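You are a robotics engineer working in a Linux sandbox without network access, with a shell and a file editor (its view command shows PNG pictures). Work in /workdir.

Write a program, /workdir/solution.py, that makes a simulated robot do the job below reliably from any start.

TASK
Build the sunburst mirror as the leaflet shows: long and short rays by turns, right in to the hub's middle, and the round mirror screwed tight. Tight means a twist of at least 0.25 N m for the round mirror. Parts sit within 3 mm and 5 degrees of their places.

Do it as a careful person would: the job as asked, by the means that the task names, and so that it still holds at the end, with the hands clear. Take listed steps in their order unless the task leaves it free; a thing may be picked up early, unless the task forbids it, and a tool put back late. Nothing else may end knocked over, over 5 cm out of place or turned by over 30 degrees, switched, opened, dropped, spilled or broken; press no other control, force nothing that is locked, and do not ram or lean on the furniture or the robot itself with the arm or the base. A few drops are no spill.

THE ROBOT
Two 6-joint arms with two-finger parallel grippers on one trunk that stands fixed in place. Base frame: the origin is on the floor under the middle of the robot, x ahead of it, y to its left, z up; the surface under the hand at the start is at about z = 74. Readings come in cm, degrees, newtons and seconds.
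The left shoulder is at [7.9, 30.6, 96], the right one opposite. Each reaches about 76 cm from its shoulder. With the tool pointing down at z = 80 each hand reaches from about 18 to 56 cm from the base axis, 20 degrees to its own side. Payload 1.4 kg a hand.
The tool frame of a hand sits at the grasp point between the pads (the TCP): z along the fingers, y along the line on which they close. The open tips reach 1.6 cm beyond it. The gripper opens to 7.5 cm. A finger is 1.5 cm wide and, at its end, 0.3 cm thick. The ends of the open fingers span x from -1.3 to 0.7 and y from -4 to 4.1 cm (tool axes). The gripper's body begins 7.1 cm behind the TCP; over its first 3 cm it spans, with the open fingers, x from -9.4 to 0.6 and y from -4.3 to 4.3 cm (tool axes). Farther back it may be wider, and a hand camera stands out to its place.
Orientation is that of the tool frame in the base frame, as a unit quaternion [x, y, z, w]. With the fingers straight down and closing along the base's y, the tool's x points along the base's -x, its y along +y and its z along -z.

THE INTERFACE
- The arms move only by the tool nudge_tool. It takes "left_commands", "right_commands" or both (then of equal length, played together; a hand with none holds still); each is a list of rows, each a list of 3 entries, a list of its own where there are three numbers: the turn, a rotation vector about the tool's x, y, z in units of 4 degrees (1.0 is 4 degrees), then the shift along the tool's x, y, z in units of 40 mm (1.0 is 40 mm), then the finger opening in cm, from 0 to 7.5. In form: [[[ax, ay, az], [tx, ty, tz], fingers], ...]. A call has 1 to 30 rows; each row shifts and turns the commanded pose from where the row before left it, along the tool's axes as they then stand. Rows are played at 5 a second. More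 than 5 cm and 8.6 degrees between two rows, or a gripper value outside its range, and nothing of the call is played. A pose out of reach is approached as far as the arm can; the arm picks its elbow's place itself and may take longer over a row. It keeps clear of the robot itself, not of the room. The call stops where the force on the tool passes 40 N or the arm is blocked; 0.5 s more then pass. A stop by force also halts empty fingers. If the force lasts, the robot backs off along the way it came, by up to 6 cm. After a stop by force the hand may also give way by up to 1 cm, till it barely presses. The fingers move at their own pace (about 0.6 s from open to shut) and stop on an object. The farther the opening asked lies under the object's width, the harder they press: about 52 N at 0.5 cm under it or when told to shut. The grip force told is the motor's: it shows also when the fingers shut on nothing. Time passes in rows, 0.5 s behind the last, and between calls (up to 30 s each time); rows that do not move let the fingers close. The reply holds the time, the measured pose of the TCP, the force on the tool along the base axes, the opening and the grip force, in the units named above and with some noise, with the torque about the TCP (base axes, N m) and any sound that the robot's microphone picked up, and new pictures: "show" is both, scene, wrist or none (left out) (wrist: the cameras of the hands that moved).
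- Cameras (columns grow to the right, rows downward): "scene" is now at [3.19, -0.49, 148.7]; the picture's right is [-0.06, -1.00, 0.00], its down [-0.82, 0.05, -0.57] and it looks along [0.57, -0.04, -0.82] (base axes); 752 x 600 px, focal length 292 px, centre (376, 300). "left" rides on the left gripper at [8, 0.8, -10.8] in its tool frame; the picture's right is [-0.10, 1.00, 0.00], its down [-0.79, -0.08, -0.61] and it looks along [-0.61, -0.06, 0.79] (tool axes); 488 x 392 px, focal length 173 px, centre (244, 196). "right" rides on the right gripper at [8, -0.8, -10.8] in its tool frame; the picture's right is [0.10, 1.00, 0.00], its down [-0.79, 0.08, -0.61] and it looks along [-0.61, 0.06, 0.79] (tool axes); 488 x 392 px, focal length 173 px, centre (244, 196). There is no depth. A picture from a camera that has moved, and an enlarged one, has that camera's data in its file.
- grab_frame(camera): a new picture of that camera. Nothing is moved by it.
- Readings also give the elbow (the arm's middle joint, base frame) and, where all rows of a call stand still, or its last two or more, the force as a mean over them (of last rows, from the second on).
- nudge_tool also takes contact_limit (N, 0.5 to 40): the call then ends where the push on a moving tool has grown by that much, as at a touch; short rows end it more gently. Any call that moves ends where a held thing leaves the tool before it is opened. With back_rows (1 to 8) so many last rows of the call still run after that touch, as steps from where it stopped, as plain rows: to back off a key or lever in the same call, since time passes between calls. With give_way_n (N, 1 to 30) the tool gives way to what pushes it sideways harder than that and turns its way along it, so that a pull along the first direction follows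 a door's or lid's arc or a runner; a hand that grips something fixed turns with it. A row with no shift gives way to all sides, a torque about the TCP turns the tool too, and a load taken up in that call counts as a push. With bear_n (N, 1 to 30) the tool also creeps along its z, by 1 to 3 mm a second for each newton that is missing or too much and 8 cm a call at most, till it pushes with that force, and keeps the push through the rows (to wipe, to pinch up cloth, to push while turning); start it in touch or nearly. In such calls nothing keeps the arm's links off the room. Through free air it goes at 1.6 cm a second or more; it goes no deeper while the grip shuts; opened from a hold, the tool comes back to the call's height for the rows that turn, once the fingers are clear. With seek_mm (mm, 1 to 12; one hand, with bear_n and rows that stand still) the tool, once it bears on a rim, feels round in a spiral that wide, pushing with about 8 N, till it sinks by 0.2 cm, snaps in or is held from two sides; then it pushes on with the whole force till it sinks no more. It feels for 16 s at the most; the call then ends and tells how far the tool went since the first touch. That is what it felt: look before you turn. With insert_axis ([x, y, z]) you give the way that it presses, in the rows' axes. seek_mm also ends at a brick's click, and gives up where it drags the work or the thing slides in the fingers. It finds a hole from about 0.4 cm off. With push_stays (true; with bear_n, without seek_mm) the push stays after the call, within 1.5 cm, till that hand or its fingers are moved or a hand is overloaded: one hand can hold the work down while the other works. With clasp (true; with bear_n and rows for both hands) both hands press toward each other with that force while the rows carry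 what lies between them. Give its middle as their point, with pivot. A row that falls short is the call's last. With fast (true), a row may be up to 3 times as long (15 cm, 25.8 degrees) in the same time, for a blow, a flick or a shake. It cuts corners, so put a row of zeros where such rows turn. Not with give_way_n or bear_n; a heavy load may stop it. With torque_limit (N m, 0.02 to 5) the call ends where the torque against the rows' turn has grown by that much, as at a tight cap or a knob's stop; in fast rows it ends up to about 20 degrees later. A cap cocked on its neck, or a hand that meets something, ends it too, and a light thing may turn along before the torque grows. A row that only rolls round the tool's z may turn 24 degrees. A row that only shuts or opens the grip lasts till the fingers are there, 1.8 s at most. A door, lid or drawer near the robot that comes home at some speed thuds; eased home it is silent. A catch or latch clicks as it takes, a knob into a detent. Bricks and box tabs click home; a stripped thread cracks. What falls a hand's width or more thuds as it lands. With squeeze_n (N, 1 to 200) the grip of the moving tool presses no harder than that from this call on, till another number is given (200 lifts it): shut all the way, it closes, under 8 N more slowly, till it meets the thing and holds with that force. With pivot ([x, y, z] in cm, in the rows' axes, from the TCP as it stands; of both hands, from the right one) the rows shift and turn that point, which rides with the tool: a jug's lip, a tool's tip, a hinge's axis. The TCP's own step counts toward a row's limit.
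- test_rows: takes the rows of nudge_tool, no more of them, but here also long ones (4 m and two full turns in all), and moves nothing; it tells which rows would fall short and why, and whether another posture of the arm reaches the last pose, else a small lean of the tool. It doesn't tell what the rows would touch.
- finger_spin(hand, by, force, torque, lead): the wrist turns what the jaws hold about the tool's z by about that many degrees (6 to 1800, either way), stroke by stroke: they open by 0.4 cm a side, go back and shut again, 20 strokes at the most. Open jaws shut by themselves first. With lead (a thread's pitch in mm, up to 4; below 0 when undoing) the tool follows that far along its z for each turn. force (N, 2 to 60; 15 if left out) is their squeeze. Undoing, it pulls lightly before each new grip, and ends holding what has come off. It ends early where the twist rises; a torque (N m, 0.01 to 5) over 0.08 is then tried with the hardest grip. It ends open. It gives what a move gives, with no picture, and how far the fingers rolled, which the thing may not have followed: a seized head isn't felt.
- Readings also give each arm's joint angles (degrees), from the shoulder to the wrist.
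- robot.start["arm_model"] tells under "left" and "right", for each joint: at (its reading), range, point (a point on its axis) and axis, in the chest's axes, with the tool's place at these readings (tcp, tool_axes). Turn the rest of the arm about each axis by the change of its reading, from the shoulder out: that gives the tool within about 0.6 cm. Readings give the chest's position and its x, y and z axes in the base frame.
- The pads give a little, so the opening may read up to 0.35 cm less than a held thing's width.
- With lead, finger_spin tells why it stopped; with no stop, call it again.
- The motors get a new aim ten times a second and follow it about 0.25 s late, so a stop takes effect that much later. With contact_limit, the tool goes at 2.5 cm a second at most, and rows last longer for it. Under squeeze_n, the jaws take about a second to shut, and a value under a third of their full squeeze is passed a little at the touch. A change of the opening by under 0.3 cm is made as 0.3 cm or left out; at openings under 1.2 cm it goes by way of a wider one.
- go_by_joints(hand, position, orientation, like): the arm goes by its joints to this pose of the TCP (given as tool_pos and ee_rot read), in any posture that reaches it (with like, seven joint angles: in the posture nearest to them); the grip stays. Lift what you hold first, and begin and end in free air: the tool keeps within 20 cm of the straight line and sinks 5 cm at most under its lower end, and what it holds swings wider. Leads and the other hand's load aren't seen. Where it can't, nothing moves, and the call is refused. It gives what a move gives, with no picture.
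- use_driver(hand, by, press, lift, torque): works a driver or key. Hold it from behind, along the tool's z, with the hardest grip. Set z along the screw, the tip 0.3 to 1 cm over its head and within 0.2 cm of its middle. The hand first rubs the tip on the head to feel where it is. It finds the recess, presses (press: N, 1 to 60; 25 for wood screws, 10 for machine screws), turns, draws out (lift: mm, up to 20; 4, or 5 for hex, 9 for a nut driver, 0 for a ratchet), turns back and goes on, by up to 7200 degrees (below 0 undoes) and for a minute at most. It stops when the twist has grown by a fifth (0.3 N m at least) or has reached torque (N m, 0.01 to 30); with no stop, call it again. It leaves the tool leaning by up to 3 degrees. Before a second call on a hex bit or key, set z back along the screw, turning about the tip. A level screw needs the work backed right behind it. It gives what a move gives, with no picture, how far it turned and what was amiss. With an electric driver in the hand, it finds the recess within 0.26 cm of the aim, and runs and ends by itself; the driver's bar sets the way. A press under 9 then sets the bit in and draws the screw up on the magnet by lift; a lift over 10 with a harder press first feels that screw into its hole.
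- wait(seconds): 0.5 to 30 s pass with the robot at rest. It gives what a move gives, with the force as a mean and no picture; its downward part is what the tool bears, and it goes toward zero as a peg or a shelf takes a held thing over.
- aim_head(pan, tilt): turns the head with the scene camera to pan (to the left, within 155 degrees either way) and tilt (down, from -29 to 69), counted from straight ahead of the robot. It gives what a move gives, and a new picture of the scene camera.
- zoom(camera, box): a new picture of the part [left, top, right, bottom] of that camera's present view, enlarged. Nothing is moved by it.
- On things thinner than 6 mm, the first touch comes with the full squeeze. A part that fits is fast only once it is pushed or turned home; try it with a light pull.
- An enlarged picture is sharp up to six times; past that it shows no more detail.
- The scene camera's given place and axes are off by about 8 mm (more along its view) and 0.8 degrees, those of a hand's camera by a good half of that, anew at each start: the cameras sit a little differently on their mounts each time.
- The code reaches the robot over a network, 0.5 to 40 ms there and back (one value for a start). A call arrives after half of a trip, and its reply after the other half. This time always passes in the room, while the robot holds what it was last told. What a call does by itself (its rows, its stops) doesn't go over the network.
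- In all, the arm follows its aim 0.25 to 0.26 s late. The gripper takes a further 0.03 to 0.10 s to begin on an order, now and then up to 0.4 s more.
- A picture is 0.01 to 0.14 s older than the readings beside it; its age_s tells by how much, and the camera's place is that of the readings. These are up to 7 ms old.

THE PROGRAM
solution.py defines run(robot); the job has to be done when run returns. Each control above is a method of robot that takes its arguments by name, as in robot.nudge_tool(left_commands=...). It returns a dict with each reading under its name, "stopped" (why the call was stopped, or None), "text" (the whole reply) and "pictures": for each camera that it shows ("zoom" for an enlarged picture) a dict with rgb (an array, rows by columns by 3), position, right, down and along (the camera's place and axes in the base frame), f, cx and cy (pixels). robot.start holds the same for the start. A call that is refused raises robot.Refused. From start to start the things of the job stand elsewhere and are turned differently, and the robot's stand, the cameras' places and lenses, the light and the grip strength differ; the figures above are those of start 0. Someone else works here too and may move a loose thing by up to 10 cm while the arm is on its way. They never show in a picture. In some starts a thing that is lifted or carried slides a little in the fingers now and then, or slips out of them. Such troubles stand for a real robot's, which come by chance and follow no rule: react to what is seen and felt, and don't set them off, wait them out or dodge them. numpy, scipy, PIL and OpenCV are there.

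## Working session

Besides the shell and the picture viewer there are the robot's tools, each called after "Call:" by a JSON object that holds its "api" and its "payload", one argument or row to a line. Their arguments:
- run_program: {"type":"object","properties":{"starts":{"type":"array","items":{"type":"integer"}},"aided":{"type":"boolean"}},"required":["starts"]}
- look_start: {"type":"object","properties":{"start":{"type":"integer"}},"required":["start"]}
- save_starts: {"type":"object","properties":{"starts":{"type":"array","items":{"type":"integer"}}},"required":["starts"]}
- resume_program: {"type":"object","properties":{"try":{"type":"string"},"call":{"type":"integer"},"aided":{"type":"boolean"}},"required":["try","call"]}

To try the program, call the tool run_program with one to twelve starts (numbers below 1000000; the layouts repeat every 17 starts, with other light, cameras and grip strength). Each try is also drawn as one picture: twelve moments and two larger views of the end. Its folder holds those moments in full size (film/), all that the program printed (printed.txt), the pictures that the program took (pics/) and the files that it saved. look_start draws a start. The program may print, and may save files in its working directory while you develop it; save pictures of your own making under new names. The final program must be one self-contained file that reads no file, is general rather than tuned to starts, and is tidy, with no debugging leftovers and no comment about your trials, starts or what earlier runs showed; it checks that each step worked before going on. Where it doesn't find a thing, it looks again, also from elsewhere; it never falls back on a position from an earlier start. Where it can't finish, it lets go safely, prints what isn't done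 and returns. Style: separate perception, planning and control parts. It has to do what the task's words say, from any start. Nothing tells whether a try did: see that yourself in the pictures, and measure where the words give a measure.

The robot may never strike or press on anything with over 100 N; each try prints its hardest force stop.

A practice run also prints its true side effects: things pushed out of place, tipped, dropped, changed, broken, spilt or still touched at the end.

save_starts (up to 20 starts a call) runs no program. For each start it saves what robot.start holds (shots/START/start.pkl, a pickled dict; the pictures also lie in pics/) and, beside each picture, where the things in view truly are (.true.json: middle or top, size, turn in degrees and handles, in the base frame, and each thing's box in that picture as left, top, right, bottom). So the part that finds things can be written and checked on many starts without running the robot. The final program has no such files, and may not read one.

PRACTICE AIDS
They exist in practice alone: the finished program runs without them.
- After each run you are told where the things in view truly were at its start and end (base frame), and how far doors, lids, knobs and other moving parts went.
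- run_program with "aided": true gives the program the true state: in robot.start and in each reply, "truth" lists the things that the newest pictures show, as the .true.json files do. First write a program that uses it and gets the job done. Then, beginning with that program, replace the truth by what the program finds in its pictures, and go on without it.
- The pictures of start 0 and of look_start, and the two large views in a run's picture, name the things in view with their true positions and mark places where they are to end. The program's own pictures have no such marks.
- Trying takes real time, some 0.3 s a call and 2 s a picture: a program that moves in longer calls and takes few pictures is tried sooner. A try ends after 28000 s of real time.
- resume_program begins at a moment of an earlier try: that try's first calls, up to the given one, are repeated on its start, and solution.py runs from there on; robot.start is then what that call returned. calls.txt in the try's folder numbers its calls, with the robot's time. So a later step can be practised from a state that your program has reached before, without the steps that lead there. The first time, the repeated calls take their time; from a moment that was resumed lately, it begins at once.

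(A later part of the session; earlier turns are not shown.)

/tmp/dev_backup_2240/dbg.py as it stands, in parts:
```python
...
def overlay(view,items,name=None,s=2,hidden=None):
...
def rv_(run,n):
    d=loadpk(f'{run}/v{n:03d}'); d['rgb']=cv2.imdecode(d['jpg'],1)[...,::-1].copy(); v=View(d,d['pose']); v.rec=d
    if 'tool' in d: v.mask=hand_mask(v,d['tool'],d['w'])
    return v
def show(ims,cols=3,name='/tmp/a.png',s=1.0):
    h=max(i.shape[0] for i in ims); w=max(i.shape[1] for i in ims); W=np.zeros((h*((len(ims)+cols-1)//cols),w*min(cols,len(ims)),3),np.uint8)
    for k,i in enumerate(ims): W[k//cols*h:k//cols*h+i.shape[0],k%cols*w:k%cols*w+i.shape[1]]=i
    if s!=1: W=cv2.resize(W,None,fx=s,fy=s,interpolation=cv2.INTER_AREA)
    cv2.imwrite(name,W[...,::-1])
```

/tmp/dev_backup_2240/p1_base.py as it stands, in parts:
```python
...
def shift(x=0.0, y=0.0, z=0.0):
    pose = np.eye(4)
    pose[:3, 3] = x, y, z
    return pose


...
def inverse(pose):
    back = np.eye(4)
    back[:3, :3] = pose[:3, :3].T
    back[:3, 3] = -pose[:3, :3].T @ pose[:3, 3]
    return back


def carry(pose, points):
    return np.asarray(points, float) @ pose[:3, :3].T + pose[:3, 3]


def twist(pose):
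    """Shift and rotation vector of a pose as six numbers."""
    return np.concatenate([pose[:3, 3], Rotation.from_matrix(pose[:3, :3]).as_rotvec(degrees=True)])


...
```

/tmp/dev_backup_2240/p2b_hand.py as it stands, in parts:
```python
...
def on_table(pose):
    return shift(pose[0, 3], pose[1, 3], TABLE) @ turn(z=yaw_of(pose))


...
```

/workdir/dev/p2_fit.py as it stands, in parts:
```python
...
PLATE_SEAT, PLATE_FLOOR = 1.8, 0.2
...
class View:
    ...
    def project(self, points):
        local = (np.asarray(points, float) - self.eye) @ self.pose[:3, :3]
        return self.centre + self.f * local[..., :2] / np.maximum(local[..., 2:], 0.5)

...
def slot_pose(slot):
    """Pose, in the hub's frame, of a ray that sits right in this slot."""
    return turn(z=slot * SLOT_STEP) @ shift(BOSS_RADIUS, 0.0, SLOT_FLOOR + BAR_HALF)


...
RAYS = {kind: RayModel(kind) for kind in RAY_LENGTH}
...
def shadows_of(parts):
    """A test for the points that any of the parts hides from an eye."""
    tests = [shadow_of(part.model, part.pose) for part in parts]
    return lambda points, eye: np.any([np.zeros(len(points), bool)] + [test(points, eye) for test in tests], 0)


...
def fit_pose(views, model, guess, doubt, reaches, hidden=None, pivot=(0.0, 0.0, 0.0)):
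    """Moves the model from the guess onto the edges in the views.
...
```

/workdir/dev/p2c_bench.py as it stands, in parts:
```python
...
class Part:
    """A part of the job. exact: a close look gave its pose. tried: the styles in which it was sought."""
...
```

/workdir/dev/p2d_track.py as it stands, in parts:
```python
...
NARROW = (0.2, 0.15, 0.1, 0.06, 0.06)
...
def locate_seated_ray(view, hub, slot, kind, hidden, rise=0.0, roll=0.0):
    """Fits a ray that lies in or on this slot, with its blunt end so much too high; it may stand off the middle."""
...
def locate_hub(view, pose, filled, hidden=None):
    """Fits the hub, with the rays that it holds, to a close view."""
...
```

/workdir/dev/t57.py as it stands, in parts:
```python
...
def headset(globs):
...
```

```bash
cd /workdir/dev && cat p2d_track.py p2b_hand.py; cat env.py envs.py t57.py
```

```text
# ---------------------------------------------------------------------------
# Perception: close looks with a hand's camera
# ---------------------------------------------------------------------------

WIDE = (0.7, 0.5, 0.4, 0.3, 0.2, 0.1, 0.06, 0.06)
NARROW = (0.2, 0.15, 0.1, 0.06, 0.06)
MIRROR_SEAT = 2.4
ODD_LIES = ((0.0, 0.0, 0.0), (0.5, 0.0, 0.06), (-0.5, 0.0, 0.06), (1.1, 0.0, 0.08),
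            (0.5, 7.0, 0.12), (0.5, -7.0, 0.12), (1.0, 14.0, 0.12), (1.0, -14.0, 0.12))
ODD_ROLLS = ((0.0, 0.0), (45.0, 0.0), (22.0, 0.04), (-22.0, 0.04))
STACK_HEIGHTS = {"plate": (PLATE_SEAT,), "mirror": (MIRROR_SEAT, 2.7, 3.0)}


def outline_points(part, margin):
    """Points round a part, to aim a camera by."""
    points = carry(part.pose, part.model.hull)
    return np.concatenate([points + offset for offset in np.r_[np.eye(3), -np.eye(3)] * margin])


def levelled(pose):
    """The pose of a round part, set level if it is nearly so."""
    return pose if tilt_of(pose) > 4.5 else shift(*place_of(pose))


def locate_ray(view, ray, floor):
    """Fits a lying ray to a close view. It may lie rolled or on other parts, but an odd lie must fit clearly better."""
    pivot, doubt = (ray.model.length / 2, 0.0, 0.0), [0.5, 0.5, 0.4, 2.0, 1.2, 2.0]
    moves = moves_about(pivot, np.linspace(-1.3, 1.3, 14), np.linspace(-1.3, 1.3, 14), np.linspace(-6.0, 6.0, 7))
    middle, best = upright(ray.pose) @ shift(*pivot), (-1.0, None)
    for (rise, pitch, odd_lie), (roll, odd_roll) in itertools.product(ODD_LIES, ODD_ROLLS):
        if best[0] < 0.9 - odd_lie - odd_roll:
            pose = shift(z=rise) @ middle @ turn(y=pitch) @ inverse(shift(*pivot)) @ turn(x=roll)
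            pose = scan(view, ray.model, pose, turn(x=-roll) @ moves @ turn(x=roll), 0.2)
            fit = fit_pose([view], ray.model, pose, doubt, (0.3,) + NARROW, None, pivot)
            sunk = max(0.0, -0.5 - floor.clearance(carry(fit.pose, ray.model.hull)))
            score = fit.support * min(fit.count / 25.0, 1.0) - odd_lie - odd_roll - 0.3 * sunk
            best = max(best, (score, fit), key=lambda option: option[0])
    return best[1]


def locate_disc(view, part):
    """Fits the lying plate or mirror to a close view."""
    guesses = [shift(x, y, z) @ part.pose for z in (0.0, -0.8, 0.8) for x in (0.0, -0.7, 0.7) for y in (0.0, -0.7, 0.7)]
    fit = best_fit(view, part.model, guesses, [1.0, 1.0, 0.4, 3.0, 3.0, 0.01], WIDE, enough=0.85)
    fit.pose = levelled(fit.pose)
    return fit


def locate_held_ray(view, kind, tool, held):
    """Fits the ray in the fingers; where it doesn't fit as it was taken, it may have slid or tipped."""
    pivot = carry(inverse(held), PINCH - [0.0, 0.0, 0.5]) * [1, 0, 0]

    def slid(alongs, rises, pitches):
        return [tool @ held @ shift(*pivot + [x, 0.0, z]) @ turn(y=pitch) @ shift(*-pivot)
                for x, z, pitch in itertools.product(alongs, rises, pitches)]

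    fit = best_fit(view, RAYS[kind], slid((0.0, -0.3, 0.3), [0.0], [0.0]), [0.3, 0.1, 0.12, 0.5, 1.2, 0.5], NARROW, None, pivot)
    if fit.support < 0.85:
        guesses = slid((0.0, -0.6, 0.6, -1.2, 1.2), (0.0, -0.5), (0.0, -7.0, 7.0, 15.0))
        other = best_fit(view, RAYS[kind], guesses, [0.5, 0.1, 0.3, 1.0, 4.0, 0.5], WIDE[2:], None, pivot)
        gripped = carry(inverse(tool) @ other.pose, pivot)[2] < FINGER_END + BAR_HALF
        fit = other if gripped and other.support > fit.support + 0.1 else fit
    return fit


def locate_held_disc(view, model, tool, held):
    """Fits the plate or the mirror in the fingers."""
    doubt = [0.3, 0.3, 0.2, 1.5, 1.5, 0.01]
    fit = fit_pose([view], model, tool @ held, doubt, (0.4, 0.3) + NARROW)
    if fit.support < 0.75:
        guesses = [tool @ shift(x, 0.0, z) @ shift(*PINCH) @ turn(y=pitch) @ shift(*-PINCH) @ held
                   for x in (0.0, -0.6, 0.6) for z in (0.0, 0.5) for pitch in (0.0, -7.0, 7.0)]
        fit = best_fit(view, model, guesses + [fit.pose], [0.5, 0.5, 0.3, 3.0, 3.0, 0.01], WIDE[1:])
    return fit


def locate_seated_ray(view, hub, slot, kind, hidden, rise=0.0, roll=0.0):
    """Fits a ray that lies in or on this slot, with its blunt end so much too high; it may stand off the middle."""
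    back, ball = inverse(hub), RAYS[kind].ball

    def sunk(points, eye):
        local = carry(back, points)
        return (np.hypot(local[:, 0], local[:, 1]) < HUB_RADIUS + 0.4) & (local[:, 2] < TOOTH_TOP) | hidden(points, eye)

    lie = shift(*ball) @ turn(y=math.degrees(rise / ball[0])) @ shift(*-ball) @ turn(x=roll)
    model, home, doubt = RAYS[kind], hub @ slot_pose(slot) @ lie, [0.4, 0.06, 0.04, 1.0, 0.3, 1.0]
    gaps = np.arange(-0.1 - 0.5 * rise, 1.9, 0.1)
    moves = inverse(lie) @ moves_about((1.5, 0.0, 0.0), gaps, [0.0], np.linspace(-2.5, 2.5, 11)) @ lie
    fit = best_fit(view, model, [scan(view, model, home, moves, 0.1, sunk), home], doubt, NARROW, sunk)
    slides = moves_about((0.0, 0.0, 0.0), gaps - twist(inverse(home) @ fit.pose)[0], [0.0], [0.0])
    other = fit_pose([view], model, scan(view, model, fit.pose, slides, 0.1, sunk), doubt, NARROW, sunk)
    return other if other.support > fit.support else fit


def gap_in_slot(view, hub, slot, kind, cover):
    """How far the ray stands off the hub's middle; None unless the view shows it down in this slot, not on its rim."""
    pose, hidden = hub @ slot_pose(slot), shadows_of(cover)
    if not view.shows(view.project(carry(pose, np.r_[RAYS[kind].ball + ring(BALL, 0.0, 6), [[0.0, 0.0, BAR_HALF]]]))).all():
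        return None
    fit = locate_seated_ray(view, hub, slot, kind, hidden)
    rival = max(locate_seated_ray(view, hub, slot, kind, hidden, *lie).support for lie in ((0.95, 0.0), (0.25, 45.0)))
    off = twist(inverse(pose) @ fit.pose)
    note("    seat", slot, kind, "%.0f" % yaw_of(pose), off, fit.support, fit.count, rival)  #dbg
    seated = fit.support > max(0.62, rival + 0.03) and off[0] > -0.3 and abs(off[1]) < 0.18 and abs(off[5]) < 3.0
    return off[0] if seated else None


def find_stacked(view, hub, kind):
    """A list of the plate or the mirror if the view shows it on the stud, else an empty one."""
    guesses = [hub @ shift(z=height) for height in STACK_HEIGHTS[kind]]
    fit = best_fit(view, MODELS[kind], guesses, [0.15, 0.15, 0.1, 1.0, 1.0, 0.01], (0.3,) + NARROW)
    off = twist(inverse(hub) @ fit.pose)
    note("    stacked", kind, off, fit.support, fit.count)  #dbg
    level = norm(off[3:5]) < 4.0 and off[2] < max(STACK_HEIGHTS[kind]) + 0.3
    found = fit.support > 0.55 and norm(off[:2]) < 0.3 and level
    return [Part(kind, shift(*place_of(hub)[:2], TABLE + off[2]))] if found else []


def locate_hub(view, pose, filled, hidden=None):
    """Fits the hub, with the rays that it holds, to a close view."""
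    model = HubModel(filled)
    fit = fit_pose([view], model, pose, [0.5, 0.5, 0.2, 0.6, 0.6, 2.0], (0.5, 0.3, 0.2, 0.1, 0.06, 0.06), hidden)
    if fit.support < 0.75:
        guesses = [pose @ shift(x, y, z) for x in (0.0, -0.7, 0.7) for y in (0.0, -0.7, 0.7) for z in (-0.3, 0.3)]
        fit = best_fit(view, model, guesses + [fit.pose], [0.7, 0.7, 0.4, 1.0, 1.0, 2.0], WIDE[1:], hidden)
    return fit


def locate_turned_hub(view, pose, filled, hidden):
    """Fits the hub under the plate when it may have turned by any angle."""
    model, doubt = HubModel(filled), [0.5, 0.5, 0.2, 0.6, 0.6, 3.0]
    fit = fit_pose([view], model, pose, doubt, WIDE[1:], hidden)
    if fit.support < 0.8:
        guesses = [pose @ turn(z=share * SLOT_STEP) for share in np.arange(-6, 6) / 6.0]
        fit = best_fit(view, model, guesses, doubt, WIDE, hidden)
    return fit


def follow_hub(view, pose, filled, hidden):
    """Corrects the pose of the hub when little of it but its rays shows."""
    offsets = np.r_[np.zeros((1, 3)), ring(0.25, 0.0, 4)]
    for more in (ring(0.6, 0.0, 8), ring(1.0, 0.0, 12), None):
        guesses = [pose @ shift(*offset) for offset in offsets]
        fit = best_fit(view, HubModel(filled), guesses, [0.25, 0.25, 0.08, 0.25, 0.25, 0.3], (0.25,) + NARROW, hidden)
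        if fit.support > 0.75 or more is None:
            return fit
        offsets = np.r_[[carry(inverse(pose), place_of(fit.pose))], more]


# ---------------------------------------------------------------------------
# Perception: the hub and the hand's own fingers
# ---------------------------------------------------------------------------

FINGER_TIP = np.array([0.75, 0.15, 1.3])
FINGER_END = 1.6
PINCH = np.array([0.45, 0.0, 1.55])
FINGER = np.array([[[x, y, z] for x in xs for y in (-0.08, thick)] for z, xs, thick in (
    (FINGER_END, (0.1, 0.7), 0.35), (-0.6, (-1.7, 0.1), 1.05), (-4.6, (-5.5, -0.4), 3.3), (-7.1, (-8.0, -0.6), 3.3))])
PALM = np.array([[x, y, z] for x in (-9.4, 0.6) for y in (-4.8, 4.8) for z in (-7.1, -10.0)])


def sample(image, pixels):
    return cv2.remap(image, (pixels - 0.5).astype(np.float32), None, cv2.INTER_LINEAR,
                     borderMode=cv2.BORDER_REPLICATE)


def hand_mask(view, tool, opening):
    """The pixels of a hand's picture that show the hand itself."""
    mask = np.zeros(view.rgb.shape[:2], np.uint8)
    finger = FINGER + [0.0, opening / 2, 0.0]
    for body in [part.reshape(-1, 3) * [1, side, 1] for part in (finger[:2], finger[1:]) for side in (1, -1)] + [PALM]:
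        pixels = np.clip(view.project(carry(tool, body)), -20000, 20000)
        cv2.fillConvexPoly(mask, cv2.convexHull(pixels.astype(np.int32)), 1)
    return mask


def same_slots(hub, like):
    """The hub's pose, turned by whole slots to come nearest to the other pose."""
    return hub @ turn(z=round(yaw_of(inverse(hub) @ like) / SLOT_STEP) * SLOT_STEP)


def on_table(pose):
    return shift(pose[0, 3], pose[1, 3], TABLE) @ turn(z=yaw_of(pose))


def seek_hub(view, guess, radius, turns):
    """Coarse pose of the hub near the guess, from its dark teeth and lighter slots, and a score."""
    colour = cv2.GaussianBlur(view.rgb.astype(np.float32), (0, 0), 1.0) + 3.0
    brown = np.clip(np.log(colour[..., 0] * colour[..., 2] / colour[..., 1] ** 2), -0.35, 0.15)
    toothy = brown - 0.3 * np.log(colour.mean(2))
    line = np.arange(-radius, radius + 0.1, 0.25)
    shifts = np.array([[x, y, 0.0] for x in line for y in line])
    best = (-1.0, guess)
    for yaw in turns:
        teeth, slots = (
            view.project(carry(guess, shifts[:, None] + np.concatenate([ring(r, z, SLOTS, a) for r in (4.9, 5.6, 6.3)])))
            for z, a in ((TOOTH_TOP, yaw + SLOT_STEP / 2), (1.2, yaw)))
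        score = np.clip(sample(toothy, teeth) - sample(toothy, slots), -0.3, 0.3).mean(1)
        if score.max() > best[0]:
            best = (float(score.max()), guess @ shift(*shifts[score.argmax()]) @ turn(z=yaw))
    return best


def find_hub(view, guess, radius, filled=None, least=0.7):
    """The hub within the radius of the guess, however it is turned; None if it isn't seen."""
    for height in (0.0, 0.8, -0.8, 1.6, -1.6):
        coarse = seek_hub(view, shift(z=height) @ guess, radius, np.arange(-4, 5) * SLOT_STEP / 9)[1]
        fit = fit_pose([view], HubModel(filled), coarse, [1, 1, 1, 2, 2, 4], [0.5, 0.4, 0.3, 0.3, 0.2, 0.2, 0.1, 0.06, 0.06])
        if fit.support > least and fit.count > 50:
            fit.pose = same_slots(fit.pose, guess)
            return fit
    return None


def find_fingertips(views, tool, opening):
    """Lines of sight, in the camera's axes, to both fingertips; the views share one zoom."""
    light = np.array([v.smooth.max(2) for v in views])
    backdrop = np.percentile(light, 70, axis=0)
    view, sights = views[0], []
    for side in (-1, 1):
        tip = view.project(carry(tool, (FINGER_TIP + [0, opening / 2, 0]) * [1, side, 1]))
        half = int(0.08 * view.f)
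        left, top = (tip - half).astype(int)
        window = cv2.resize(backdrop[top:top + 2 * half, left:left + 2 * half], None, fx=4, fy=4,
                            interpolation=cv2.INTER_CUBIC)
        dark, bright = np.percentile(window, [2, 50])
        labels = cv2.connectedComponents((window < (dark + bright) / 2).astype(np.uint8))[1]
        rows, columns = np.nonzero(labels == np.bincount(labels[-1], minlength=2)[1:].argmax() + 1)
        if len(rows) == 0 or rows.min() == 0 or bright < 1.7 * dark:
            return None
        end = rows <= rows.min() + 0.016 * view.f
        pixel = np.array([left + (columns[end].mean() + 0.5) / 4, top + rows.min() / 4])
        sights.append(view.sight(pixel) @ view.pose[:3, :3])
    return np.array(sights)


import glob
CTX={}; LOG=[]; TRUTH=[]
def note(*a):
    if CTX.get('verbose'): print(*a)
for f in sorted(glob.glob('/workdir/dev/p[123]*.py'))+['/workdir/dev/dbg.py']: exec(open(f).read())
import glob,sys,os
os.chdir('/tmp')
exec(open('/workdir/solution.py').read()); exec(open('/workdir/dev/dbg.py').read())
def note(*a):
    if CTX.get('verbose'): print(*a)
def cp(name): return pickle.loads(zlib.decompress(open(f'/workdir/runs/{name}.pkl','rb').read()))
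exec(open('/workdir/dev/env.py').read())
import re,os
def headset(globs):
  for g in globs:
    for d in sorted(glob.glob('/workdir/runs/'+g)):
        run=os.path.basename(d)
        if not os.path.exists(d+'/notes.txt'): continue
        for l in open(d+'/notes.txt'):
            m=re.match(r'\[\d+ \d+s v(\d+)\]   hub (under plate )?\[(.*?)\] ([\d.]+)',l)
            if not m or float(m[4])<0.6: continue
            v=rv_(run,int(m[1])); T=v.rec['truth']; h=[t for t in T if 'hub' in t['name']]
            if not h: continue
            h=h[0]; tw=np.array(m[3].split(),float); hub=from_twist(tw); filled={}; tr={}
            for t in T:
                if 'ray' in t['name'] and flat_distance(t['centre'],h['centre'])<12:
                    s=int(round((bearing(np.subtract(t['centre'],h['centre']))-yaw_of(hub))/SLOT_STEP))%SLOTS
                    filled[s]=t['name'].split()[0]; tr[s]=(flat_distance(t['centre'],h['centre'])-RAY_LENGTH[filled[s]]/2-BOSS_RADIUS,t['centre'][2]==75.2 and t['tilt']%90==0)
            plate=[t for t in T if 'plate' in t['name'] and flat_distance(t['centre'],h['centre'])<2]
            if filled: yield run,int(m[1]),v,hub,filled,tr,bool(plate)
if __name__=='__main__':
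  R=[]
  for run,n,v,hub,filled,tr,plate in headset(['035_*','036_*','037_*']):
    cover=[Part('plate',hub@shift(z=PLATE_SEAT))]*plate
    fit=locate_hub(v,on_table(hub),filled,shadows_of(cover)); hub=fit.pose; cover=[Part('plate',hub@shift(z=PLATE_SEAT))]*plate
    for s,k in filled.items():
        hid=shadows_of(cover); f=locate_seated_ray(v,hub,s,k,hid); off=twist(inverse(hub@slot_pose(s))@f.pose)
        rival = max(locate_seated_ray(v, hub, s, k, hid, *lie).support for lie in ((0.95, 0.0), (0.25, 45.0)))
        if tr[s][1]: R.append([k=='long',plate,f.support,rival,off[0]-tr[s][0],f.count])
        if not tr[s][1] or abs(off[0]-tr[s][0])>0.17 or f.support<0.62: print(run,n,s,k,plate,'yaw %.0f'%yaw_of(hub@slot_pose(s)),'true %.2f'%tr[s][0],tr[s][1],off[[0,1,5]],'%.2f %.2f'%(f.support,rival))
  R=np.array(R)
  for k in (0,1):
   for c in (0,1):
    G=R[(R[:,0]==k)&(R[:,1]==c)]
    ok=G[:,2]>np.maximum(0.62,G[:,3]+0.03); print('long' if k else 'short','cover',c,len(G),'ok %.2f'%ok.mean(),'sup',np.percentile(G[:,2],[0,5,50]),'rival',np.percentile(G[:,3],[50,95]),'err',np.percentile(G[:,4],[0,5,50,95,100]))
```

```bash
cd /workdir/dev && cat dbg.py | head -40; cat > t60.py <<'E'
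exec(open('/workdir/dev/t57.py').read().split("if __name__")[0])
out=[]
for run,n,v,hub,filled,tr,plate in headset(['039_start13','039_start16']):
    if plate and n in (142,170):
        v=rv_(run,n+1)
        cover=[Part('plate',hub@shift(z=PLATE_SEAT))]*plate
        fit=locate_hub(v,on_table(hub),filled,shadows_of(cover)); hub=fit.pose
        p=v.project(carry(hub@slot_pose(7),[8,0,0])).astype(int)
        crop=v.rgb[max(p[1]-90,0):p[1]+90,max(p[0]-90,0):p[0]+90]
        out.append(cv2.resize(crop,(700,700),interpolation=cv2.INTER_CUBIC))
cv2.imwrite('/tmp/a.png',np.hstack(out)[...,::-1])
E
python t60.py
```

```text
import pickle, glob
np.set_printoptions(precision=2,suppress=True,linewidth=200)
def picpose(p):
    T=np.eye(4); T[:3,:3]=Rotation.from_matrix(np.array([p['right'],p['down'],p['along']]).T).as_matrix(); T[:3,3]=p['position']; return T
def loadpk(n): return pickle.load(open(sorted(glob.glob('/workdir/runs/'+n+'.pkl'))[0],'rb'))
def loadv(n):
    p=loadpk(n); v=View(p,picpose(p)); v.pic=p; return v
def overlay(view,items,name=None,s=2,hidden=None):
    im=cv2.resize(view.rgb,None,fx=s,fy=s,interpolation=cv2.INTER_CUBIC); C=[(0,255,0),(255,0,255),(0,120,255),(255,0,0)]
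    for k,(m,T) in enumerate(items):
        P=carry(T,m.edges(carry(inverse(T),view.eye))[:,:3])
        if hidden is not None: P=P[~hidden(P,view.eye)]
        for u in view.project(P):
            if abs(u).max()<3000: cv2.circle(im,tuple(np.round((u*s-.5)*16).astype(int).tolist()),16,C[k%4],-1,cv2.LINE_AA,4)
    if name: cv2.imwrite(name,im[...,::-1])
    return im
def rv_(run,n):
    d=loadpk(f'{run}/v{n:03d}'); d['rgb']=cv2.imdecode(d['jpg'],1)[...,::-1].copy(); v=View(d,d['pose']); v.rec=d
    if 'tool' in d: v.mask=hand_mask(v,d['tool'],d['w'])
    return v
def show(ims,cols=3,name='/tmp/a.png',s=1.0):
    h=max(i.shape[0] for i in ims); w=max(i.shape[1] for i in ims); W=np.zeros((h*((len(ims)+cols-1)//cols),w*min(cols,len(ims)),3),np.uint8)
    for k,i in enumerate(ims): W[k//cols*h:k//cols*h+i.shape[0],k%cols*w:k%cols*w+i.shape[1]]=i
    if s!=1: W=cv2.resize(W,None,fx=s,fy=s,interpolation=cv2.INTER_AREA)
    cv2.imwrite(name,W[...,::-1])
```

View /tmp/a.png

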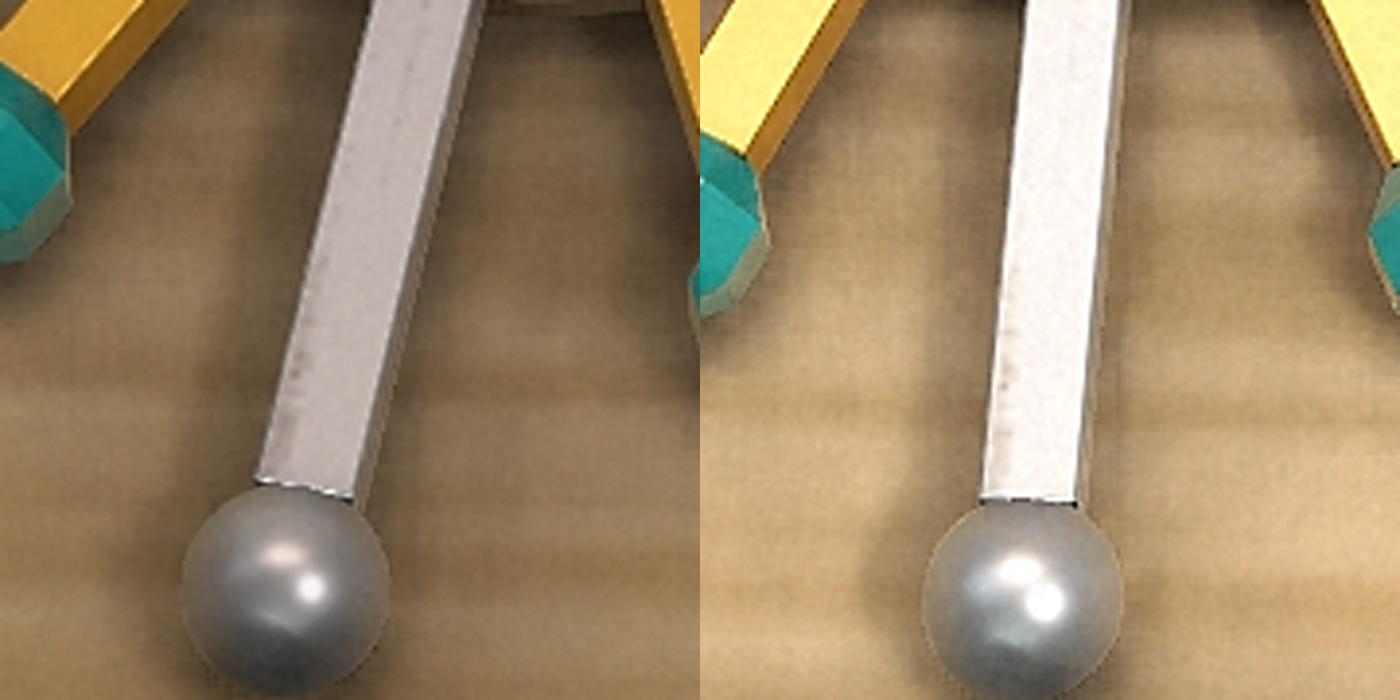

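```bash
cd /workdir/dev && cat > t60.py <<'E'
exec(open('/workdir/dev/t57.py').read().split("if __name__")[0])
out=[]
for run,n,v,hub,filled,tr,plate in headset(['039_start13','039_start16']):
    if plate and n in (142,170):
        v=rv_(run,n+1)
        cover=[Part('plate',hub@shift(z=PLATE_SEAT))]*plate
        fit=locate_hub(v,on_table(hub),filled,shadows_of(cover)); hub=fit.pose
        hid=shadows_of(cover)
        f=locate_seated_ray(v,hub,7,'long',hid)
        print(twist(inverse(hub@slot_pose(7))@f.pose),f.support,f.count,v.size)
        for g in (0,0.5,1.0):
            f2=fit_pose([v],RAYS['long'],hub@slot_pose(7)@shift(g),[0.4, 0.06, 0.04, 1.0, 0.3, 1.0],NARROW,hid); print(g,twist(inverse(hub@slot_pose(7))@f2.pose),f2.support,f2.count)
        out.append(overlay(v,[(RAYS['long'],f.pose)],s=1))
show(out,2)
E
python t60.py; cat p4_ctl.py
```

```text
[-0.03  0.04 -0.    0.39  0.02 -0.75] 0.987468671679198 95 [752 600]
0 [-0.03  0.04 -0.    0.42  0.01 -0.74] 0.9758454106280193 97
0.5 [ 0.62  0.03 -0.    0.39 -0.   -0.7 ] 0.8219178082191778 87
1.0 [ 0.97  0.03 -0.    0.35 -0.   -0.73] 0.8386363636363636 90
[-0.05  0.09 -0.   -0.16  0.01 -1.13] 0.9127906976744186 64 [752 600]
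0 [-0.05  0.08 -0.   -0.17 -0.   -1.07] 0.9025069637883009 66
0.5 [ 0.54  0.07 -0.   -0.04 -0.01 -1.02] 0.7620320855614974 57
1.0 [ 0.92  0.06 -0.   -0.01 -0.01 -1.02] 0.7377892030848329 58
# ---------------------------------------------------------------------------
# Control: the arms and the cameras
# ---------------------------------------------------------------------------

FRICTION = {"drag": ([0.27, 0.8, 0.8, 0.5, 0.6, 0.6], [0.27, 1.5, 0.8, 0.5, 0.6, 0.6]),
            "stick": ([0.5, 1.3, 1.1, 0.65, 0.65, 0.7], [0.55, 2.25, 1.05, 0.5, 0.6, 0.7]),
            "gain": ([0.55, 0.75, 0.5, 0.38, 0.35, 0.33], [0.45, 0.45, 0.5, 0.42, 0.35, 0.33])}
STIFFNESS = np.radians([80.0, 80.0, 80.0, 10.0, 10.0, 10.0])
TAP_SCATTER = np.array([0.07, 0.16, 0.2, 0.09, 0.06, 0.05])
JOINT_SETS = [np.array([code >> j & 1 for j in range(6)], bool) for code in range(1, 64)]
SHOULDER = np.eye(6)[1]
COARSE = np.array([0.12, 0.12, 0.12, 1.2, 1.2, 1.2])
REST_SCATTER = np.array([0.12, 0.25, 0.35, 0.25, 0.25, 0.2])
DRIFT_CENTRE = shift(35.0, 0.0, 85.0)
DRIFT_SPREAD = np.diag([1.0, 1.0, 1.0, 4.0, 4.0, 4.0])


class Blocked(Exception):
    """A move was stopped or can't be made."""


class Link:
    """Passes calls on to the robot and keeps the newest readings."""

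    def __init__(self, robot):
        self.robot = robot
        self.reply = robot.start
        self.lenses = robot.start["pictures"]
        self.calls = 0  #dbg

    def call(self, name, **arguments):
        try:
            reply = getattr(self.robot, name)(**arguments)
        except self.robot.Refused as refusal:
            raise Blocked(str(refusal)) from refusal
        self.calls += 1  #dbg
        if "left_tool_pos" in reply:
            self.reply = reply
        return reply

    def box_round(self, camera, pose, points):
        """The part of the camera's view, at this pose, that shows the points."""
        whole = View(self.lenses[camera], pose)
        pixels = np.clip(whole.project(points), 0.0, whole.size)
        size = whole.size * np.clip((np.ptp(pixels, axis=0) / whole.size).max(), 1.0 / 6.0, 1.0)
        corner = np.clip((pixels.min(0) + pixels.max(0) - size) / 2, 0.0, whole.size - size)
        return np.r_[corner, corner + size].tolist()

    def picture(self, camera, box=None):
        reply = self.call("zoom", camera=camera, box=box) if box else self.call("grab_frame", camera=camera)
        TRUTH[:] = reply.get("truth") or []  #dbg
        return reply["pictures"]["zoom" if box else camera]


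class Head:
    """The head's camera, which keeps one direction."""

    def __init__(self, link, calibration):
        self.link, self.calibration = link, calibration

    def aim(self):
        picture = self.link.call("aim_head", pan=0.0, tilt=58.0)["pictures"]["scene"]
        self.calibration.told["scene"] = camera_pose(picture)

    def look(self, points=None):
        """A new picture, enlarged round the points."""
        pose = self.calibration.camera("scene")
        picture = self.link.picture("scene", None if points is None else self.link.box_round("scene", pose, points))
        keep_view(None, View(picture, pose), picture)  #dbg
        return View(picture, pose)


def friction(name, joints):
    """A figure of each joint's friction, which changes from the folded to the stretched arm."""
    folded, stretched = np.array(FRICTION[name])
    return folded + (stretched - folded) * np.clip(to_polar(joints)[1] / 25.0 - 1.0, 0.0, 1.0)


def choose_taps(error, slope):
    """The joint steps that best take away the error, allowing for how each joint scatters."""
    best, steps = error @ error, np.zeros(6)
    for chosen in JOINT_SETS:
        part = slope[:, chosen]
        effect = (part ** 2).sum(0)
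        move = -np.linalg.solve(part.T @ part + np.diag(0.03 * effect), part.T @ error)
        left = error + part @ move
        cost = left @ left + 0.4 * effect @ (TAP_SCATTER[chosen] ** 2 + (0.15 * move) ** 2)
        if cost < best:
            best, steps = cost, np.zeros(6)
            steps[chosen] = move
    return steps


class Arm:
    """One arm. Its joints stick, so moves lead them and short taps settle them.

    joints and aim are in the terms of the readings; poses are true ones. Rows only
    add to the robot's aim, so it may drift from the one kept here: doubt tells how far.
    """

    def __init__(self, link, side, calibration):
        self.link, self.side, self.calibration = link, side, calibration
        self.opening, self.shortfalls = 7.5, 0
        self.resume()

    def resume(self):
        """Takes up control where the robot has set the aim by itself."""
        self.joints = read_joints(self.side, self.link.reply)
        self.aim = self.joints.copy()
        self.doubt = 0.3 ** 2 * DRIFT_SPREAD

    @property
    def pose(self):
        return self.calibration.tool(self.side, self.joints)

    @property
    def width(self):
        return self.link.reply[self.side + "_width"]

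    @property
    def torque(self):
        """The torque on the hand about the upright."""
        return self.link.reply[self.side + "_wrist_torque"][2]

    def solve(self, pose):
        return self.calibration.joints(self.side, pose)

    def reaches(self, pose, room=0.0):
        return joint_room(self.solve(pose)) >= room

    def next_rows(self, ahead):
        """Rows for one call of nudge_tool; the aims that they lead through are taken off the list."""
        rows = []
        while ahead and len(rows) < 30:
            step = twist(inverse(tool_pose(self.side, self.aim)) @ tool_pose(self.side, ahead[0]))
            if norm(step[:3]) > 4.9 or norm(step[3:]) > 8.4:
                ahead.insert(0, (self.aim + ahead[0]) / 2)
            else:
                self.aim = ahead.pop(0)
                rows.append([(step[3:] / 4.0).tolist(), (step[:3] / 4.0).tolist(), float(self.opening)])
        return rows

    def play(self, aims, **options):
        ahead = list(aims)
        while ahead:
            reply = self.link.call("nudge_tool", **{self.side + "_commands": self.next_rows(ahead)}, **options)
            self.joints = read_joints(self.side, reply)
            self.doubt = self.doubt + 0.012 ** 2 * DRIFT_SPREAD
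            self.shortfalls = self.shortfalls + 1 if "out of reach" in reply["text"] else 0
            if reply["stopped"] or self.shortfalls:
                miss = np.abs(self.aim - self.joints).max()
                note("STOP", self.side, reply["stopped"], reply[self.side + "_force"], self.joints, self.aim - self.joints, [l for l in reply["text"].splitlines() if "reach" in l])  #dbg
                self.resume()
                if reply["stopped"] or miss > 6.0 or self.shortfalls > 5:
                    raise Blocked(reply["stopped"] or "out of reach")

    def lead_for(self, joints, press):
        """How far the aim must lead the joints for the tool to press down with so many newtons."""
        if not press:
            return 0.0
        rise = slopes(lambda q: place_of(self.calibration.tool(self.side, q)), joints)[1][2]
        return -press * np.degrees(rise / 100.0) / STIFFNESS

    def follow(self, path, press=0.0):
        """Goes through these joints, leading each by its friction; gives the length of each one's last run."""
        start = self.joints  #dbg
        mark, run, aims = self.joints, np.zeros(6), []
        for joints in path:
            step = np.where(np.abs(joints - mark) > 0.1, joints - mark, 0.0)
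            mark, run = mark + step, np.where(step * run < 0, 0.0, run) + step
            aims.append(joints + np.sign(run) * friction("drag", joints) + self.lead_for(joints, press))
        self.play(aims + aims[-1:])
        LOG.append(dict(tag="follow", side=self.side, q0=start, goal=path[-1], q=self.joints, run=run, press=press))  #dbg
        return run

    def drifted(self, drift):
        """The aim after a small shift and turn in the base frame."""
        return arm_joints(self.side, DRIFT_CENTRE @ from_twist(drift) @ inverse(DRIFT_CENTRE) @ tool_pose(self.side, self.aim))

    def roam(self, path):
        """Follows a path through free air and corrects the aim by where the joints come to rest."""
        run = self.follow(path)
        slid = np.abs(run) > 1.0
        surprise = self.joints + slid * np.sign(run) * friction("drag", self.joints) - self.aim
        scatter = np.diag(np.where(slid, REST_SCATTER, 0.75 * friction("stick", self.joints)) ** 2)
        slope = slopes(self.drifted, np.zeros(6))[1]
        if surprise @ np.linalg.solve(slope @ self.doubt @ slope.T + scatter, surprise) > 25.0:
            self.doubt = self.doubt + 0.1 ** 2 * DRIFT_SPREAD
        gain = self.doubt @ slope.T @ np.linalg.inv(slope @ self.doubt @ slope.T + scatter)
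        LOG.append(dict(tag="roam", side=self.side, q=self.joints, run=run, surprise=surprise, fix=gain @ surprise, call=self.link.calls))  #dbg
        self.aim, self.doubt = self.drifted(gain @ surprise), self.doubt - gain @ slope @ self.doubt

    def glide(self, pose, pace=1.5, pivot=(0.0, 0.0, 0.0)):
        offsets = self.calibration.offsets(self.side)
        path = straight_path(self.side, self.joints + offsets, self.solve(pose) + offsets, pace, pivot)
        self.follow([joints - offsets for joints in path])

    def arc(self, point):
        """How a point of the tool moves for each degree of the shoulder alone."""
        return carry(self.calibration.tool(self.side, self.joints + SHOULDER), point) - carry(self.pose, point)

    def dip(self, depth, point):
        """Lowers a point of the tool by the shoulder alone: the stuck joints keep it on its arc."""
        goal, lead = self.joints[1] + depth / -self.arc(point)[2], friction("stick", self.joints)[1] - 0.15
        for _ in range(3):
            start = self.joints
            self.play([start + SHOULDER * (lead + share * (goal - start[1])) for share in (0.1, 0.4, 0.7, 1.0, 1.0)])
            LOG.append(dict(tag="dip", side=self.side, q0=start, goal=goal, q=self.joints, lead=lead))  #dbg
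            if goal - self.joints[1] < 0.25:
                break
            lead += min(goal - self.joints[1], 0.5)

    def settle(self, pose, local, tolerance=COARSE, taps=8):
        """Taps the joints till the frame that rides on the tool at local has the pose."""
        goal = inverse(pose)
        extra, joint = np.zeros((2, 6)), np.arange(6)

        def miss(joints):
            return twist(goal @ self.calibration.tool(self.side, joints) @ local) / tolerance

        for _ in range(taps):
            error, slope = slopes(miss, self.joints)
            steps = np.clip(choose_taps(error, slope), -0.7, 0.7)
            if np.abs(error).max() < 1.0 or not steps.any():
                break
            way, start = np.sign(steps), self.joints
            stick, gain = friction("stick", start), friction("gain", start)
            lead = way * (stick + extra[(way > 0) * 1, joint]) + steps / gain
            self.play([start + lead, start + steps])
            short = way * (steps - (self.joints - start))
            LOG.append(dict(tag="tap", side=self.side, q0=start, steps=steps, q=self.joints, lead=lead, n=_))  #dbg
            extra[(way > 0) * 1, joint] += np.clip(0.6 * short / gain, -0.4, 0.5)
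        LOG.append(dict(tag="settle", n=_, err=miss(self.joints) * tolerance, tol=tolerance))  #dbg

    def grip(self, opening, **options):
        """Eases the joints, then opens or shuts the fingers."""
        self.play([self.joints])
        self.opening = opening
        self.play([self.aim], **options)

    def look(self, points=None, box=None):
        """A new picture of the hand's camera, enlarged round the points, with the hand masked."""
        if points is not None:
            box = self.link.box_round(self.side, self.calibration.camera(self.side, self.joints), points)
        picture = self.link.picture(self.side, box)
        self.joints = read_joints(self.side, self.link.reply)
        view = View(picture, self.calibration.camera(self.side, self.joints))
        view.mask = hand_mask(view, self.pose, self.width)
        keep_view(self, view, picture)  #dbg
        return view
```

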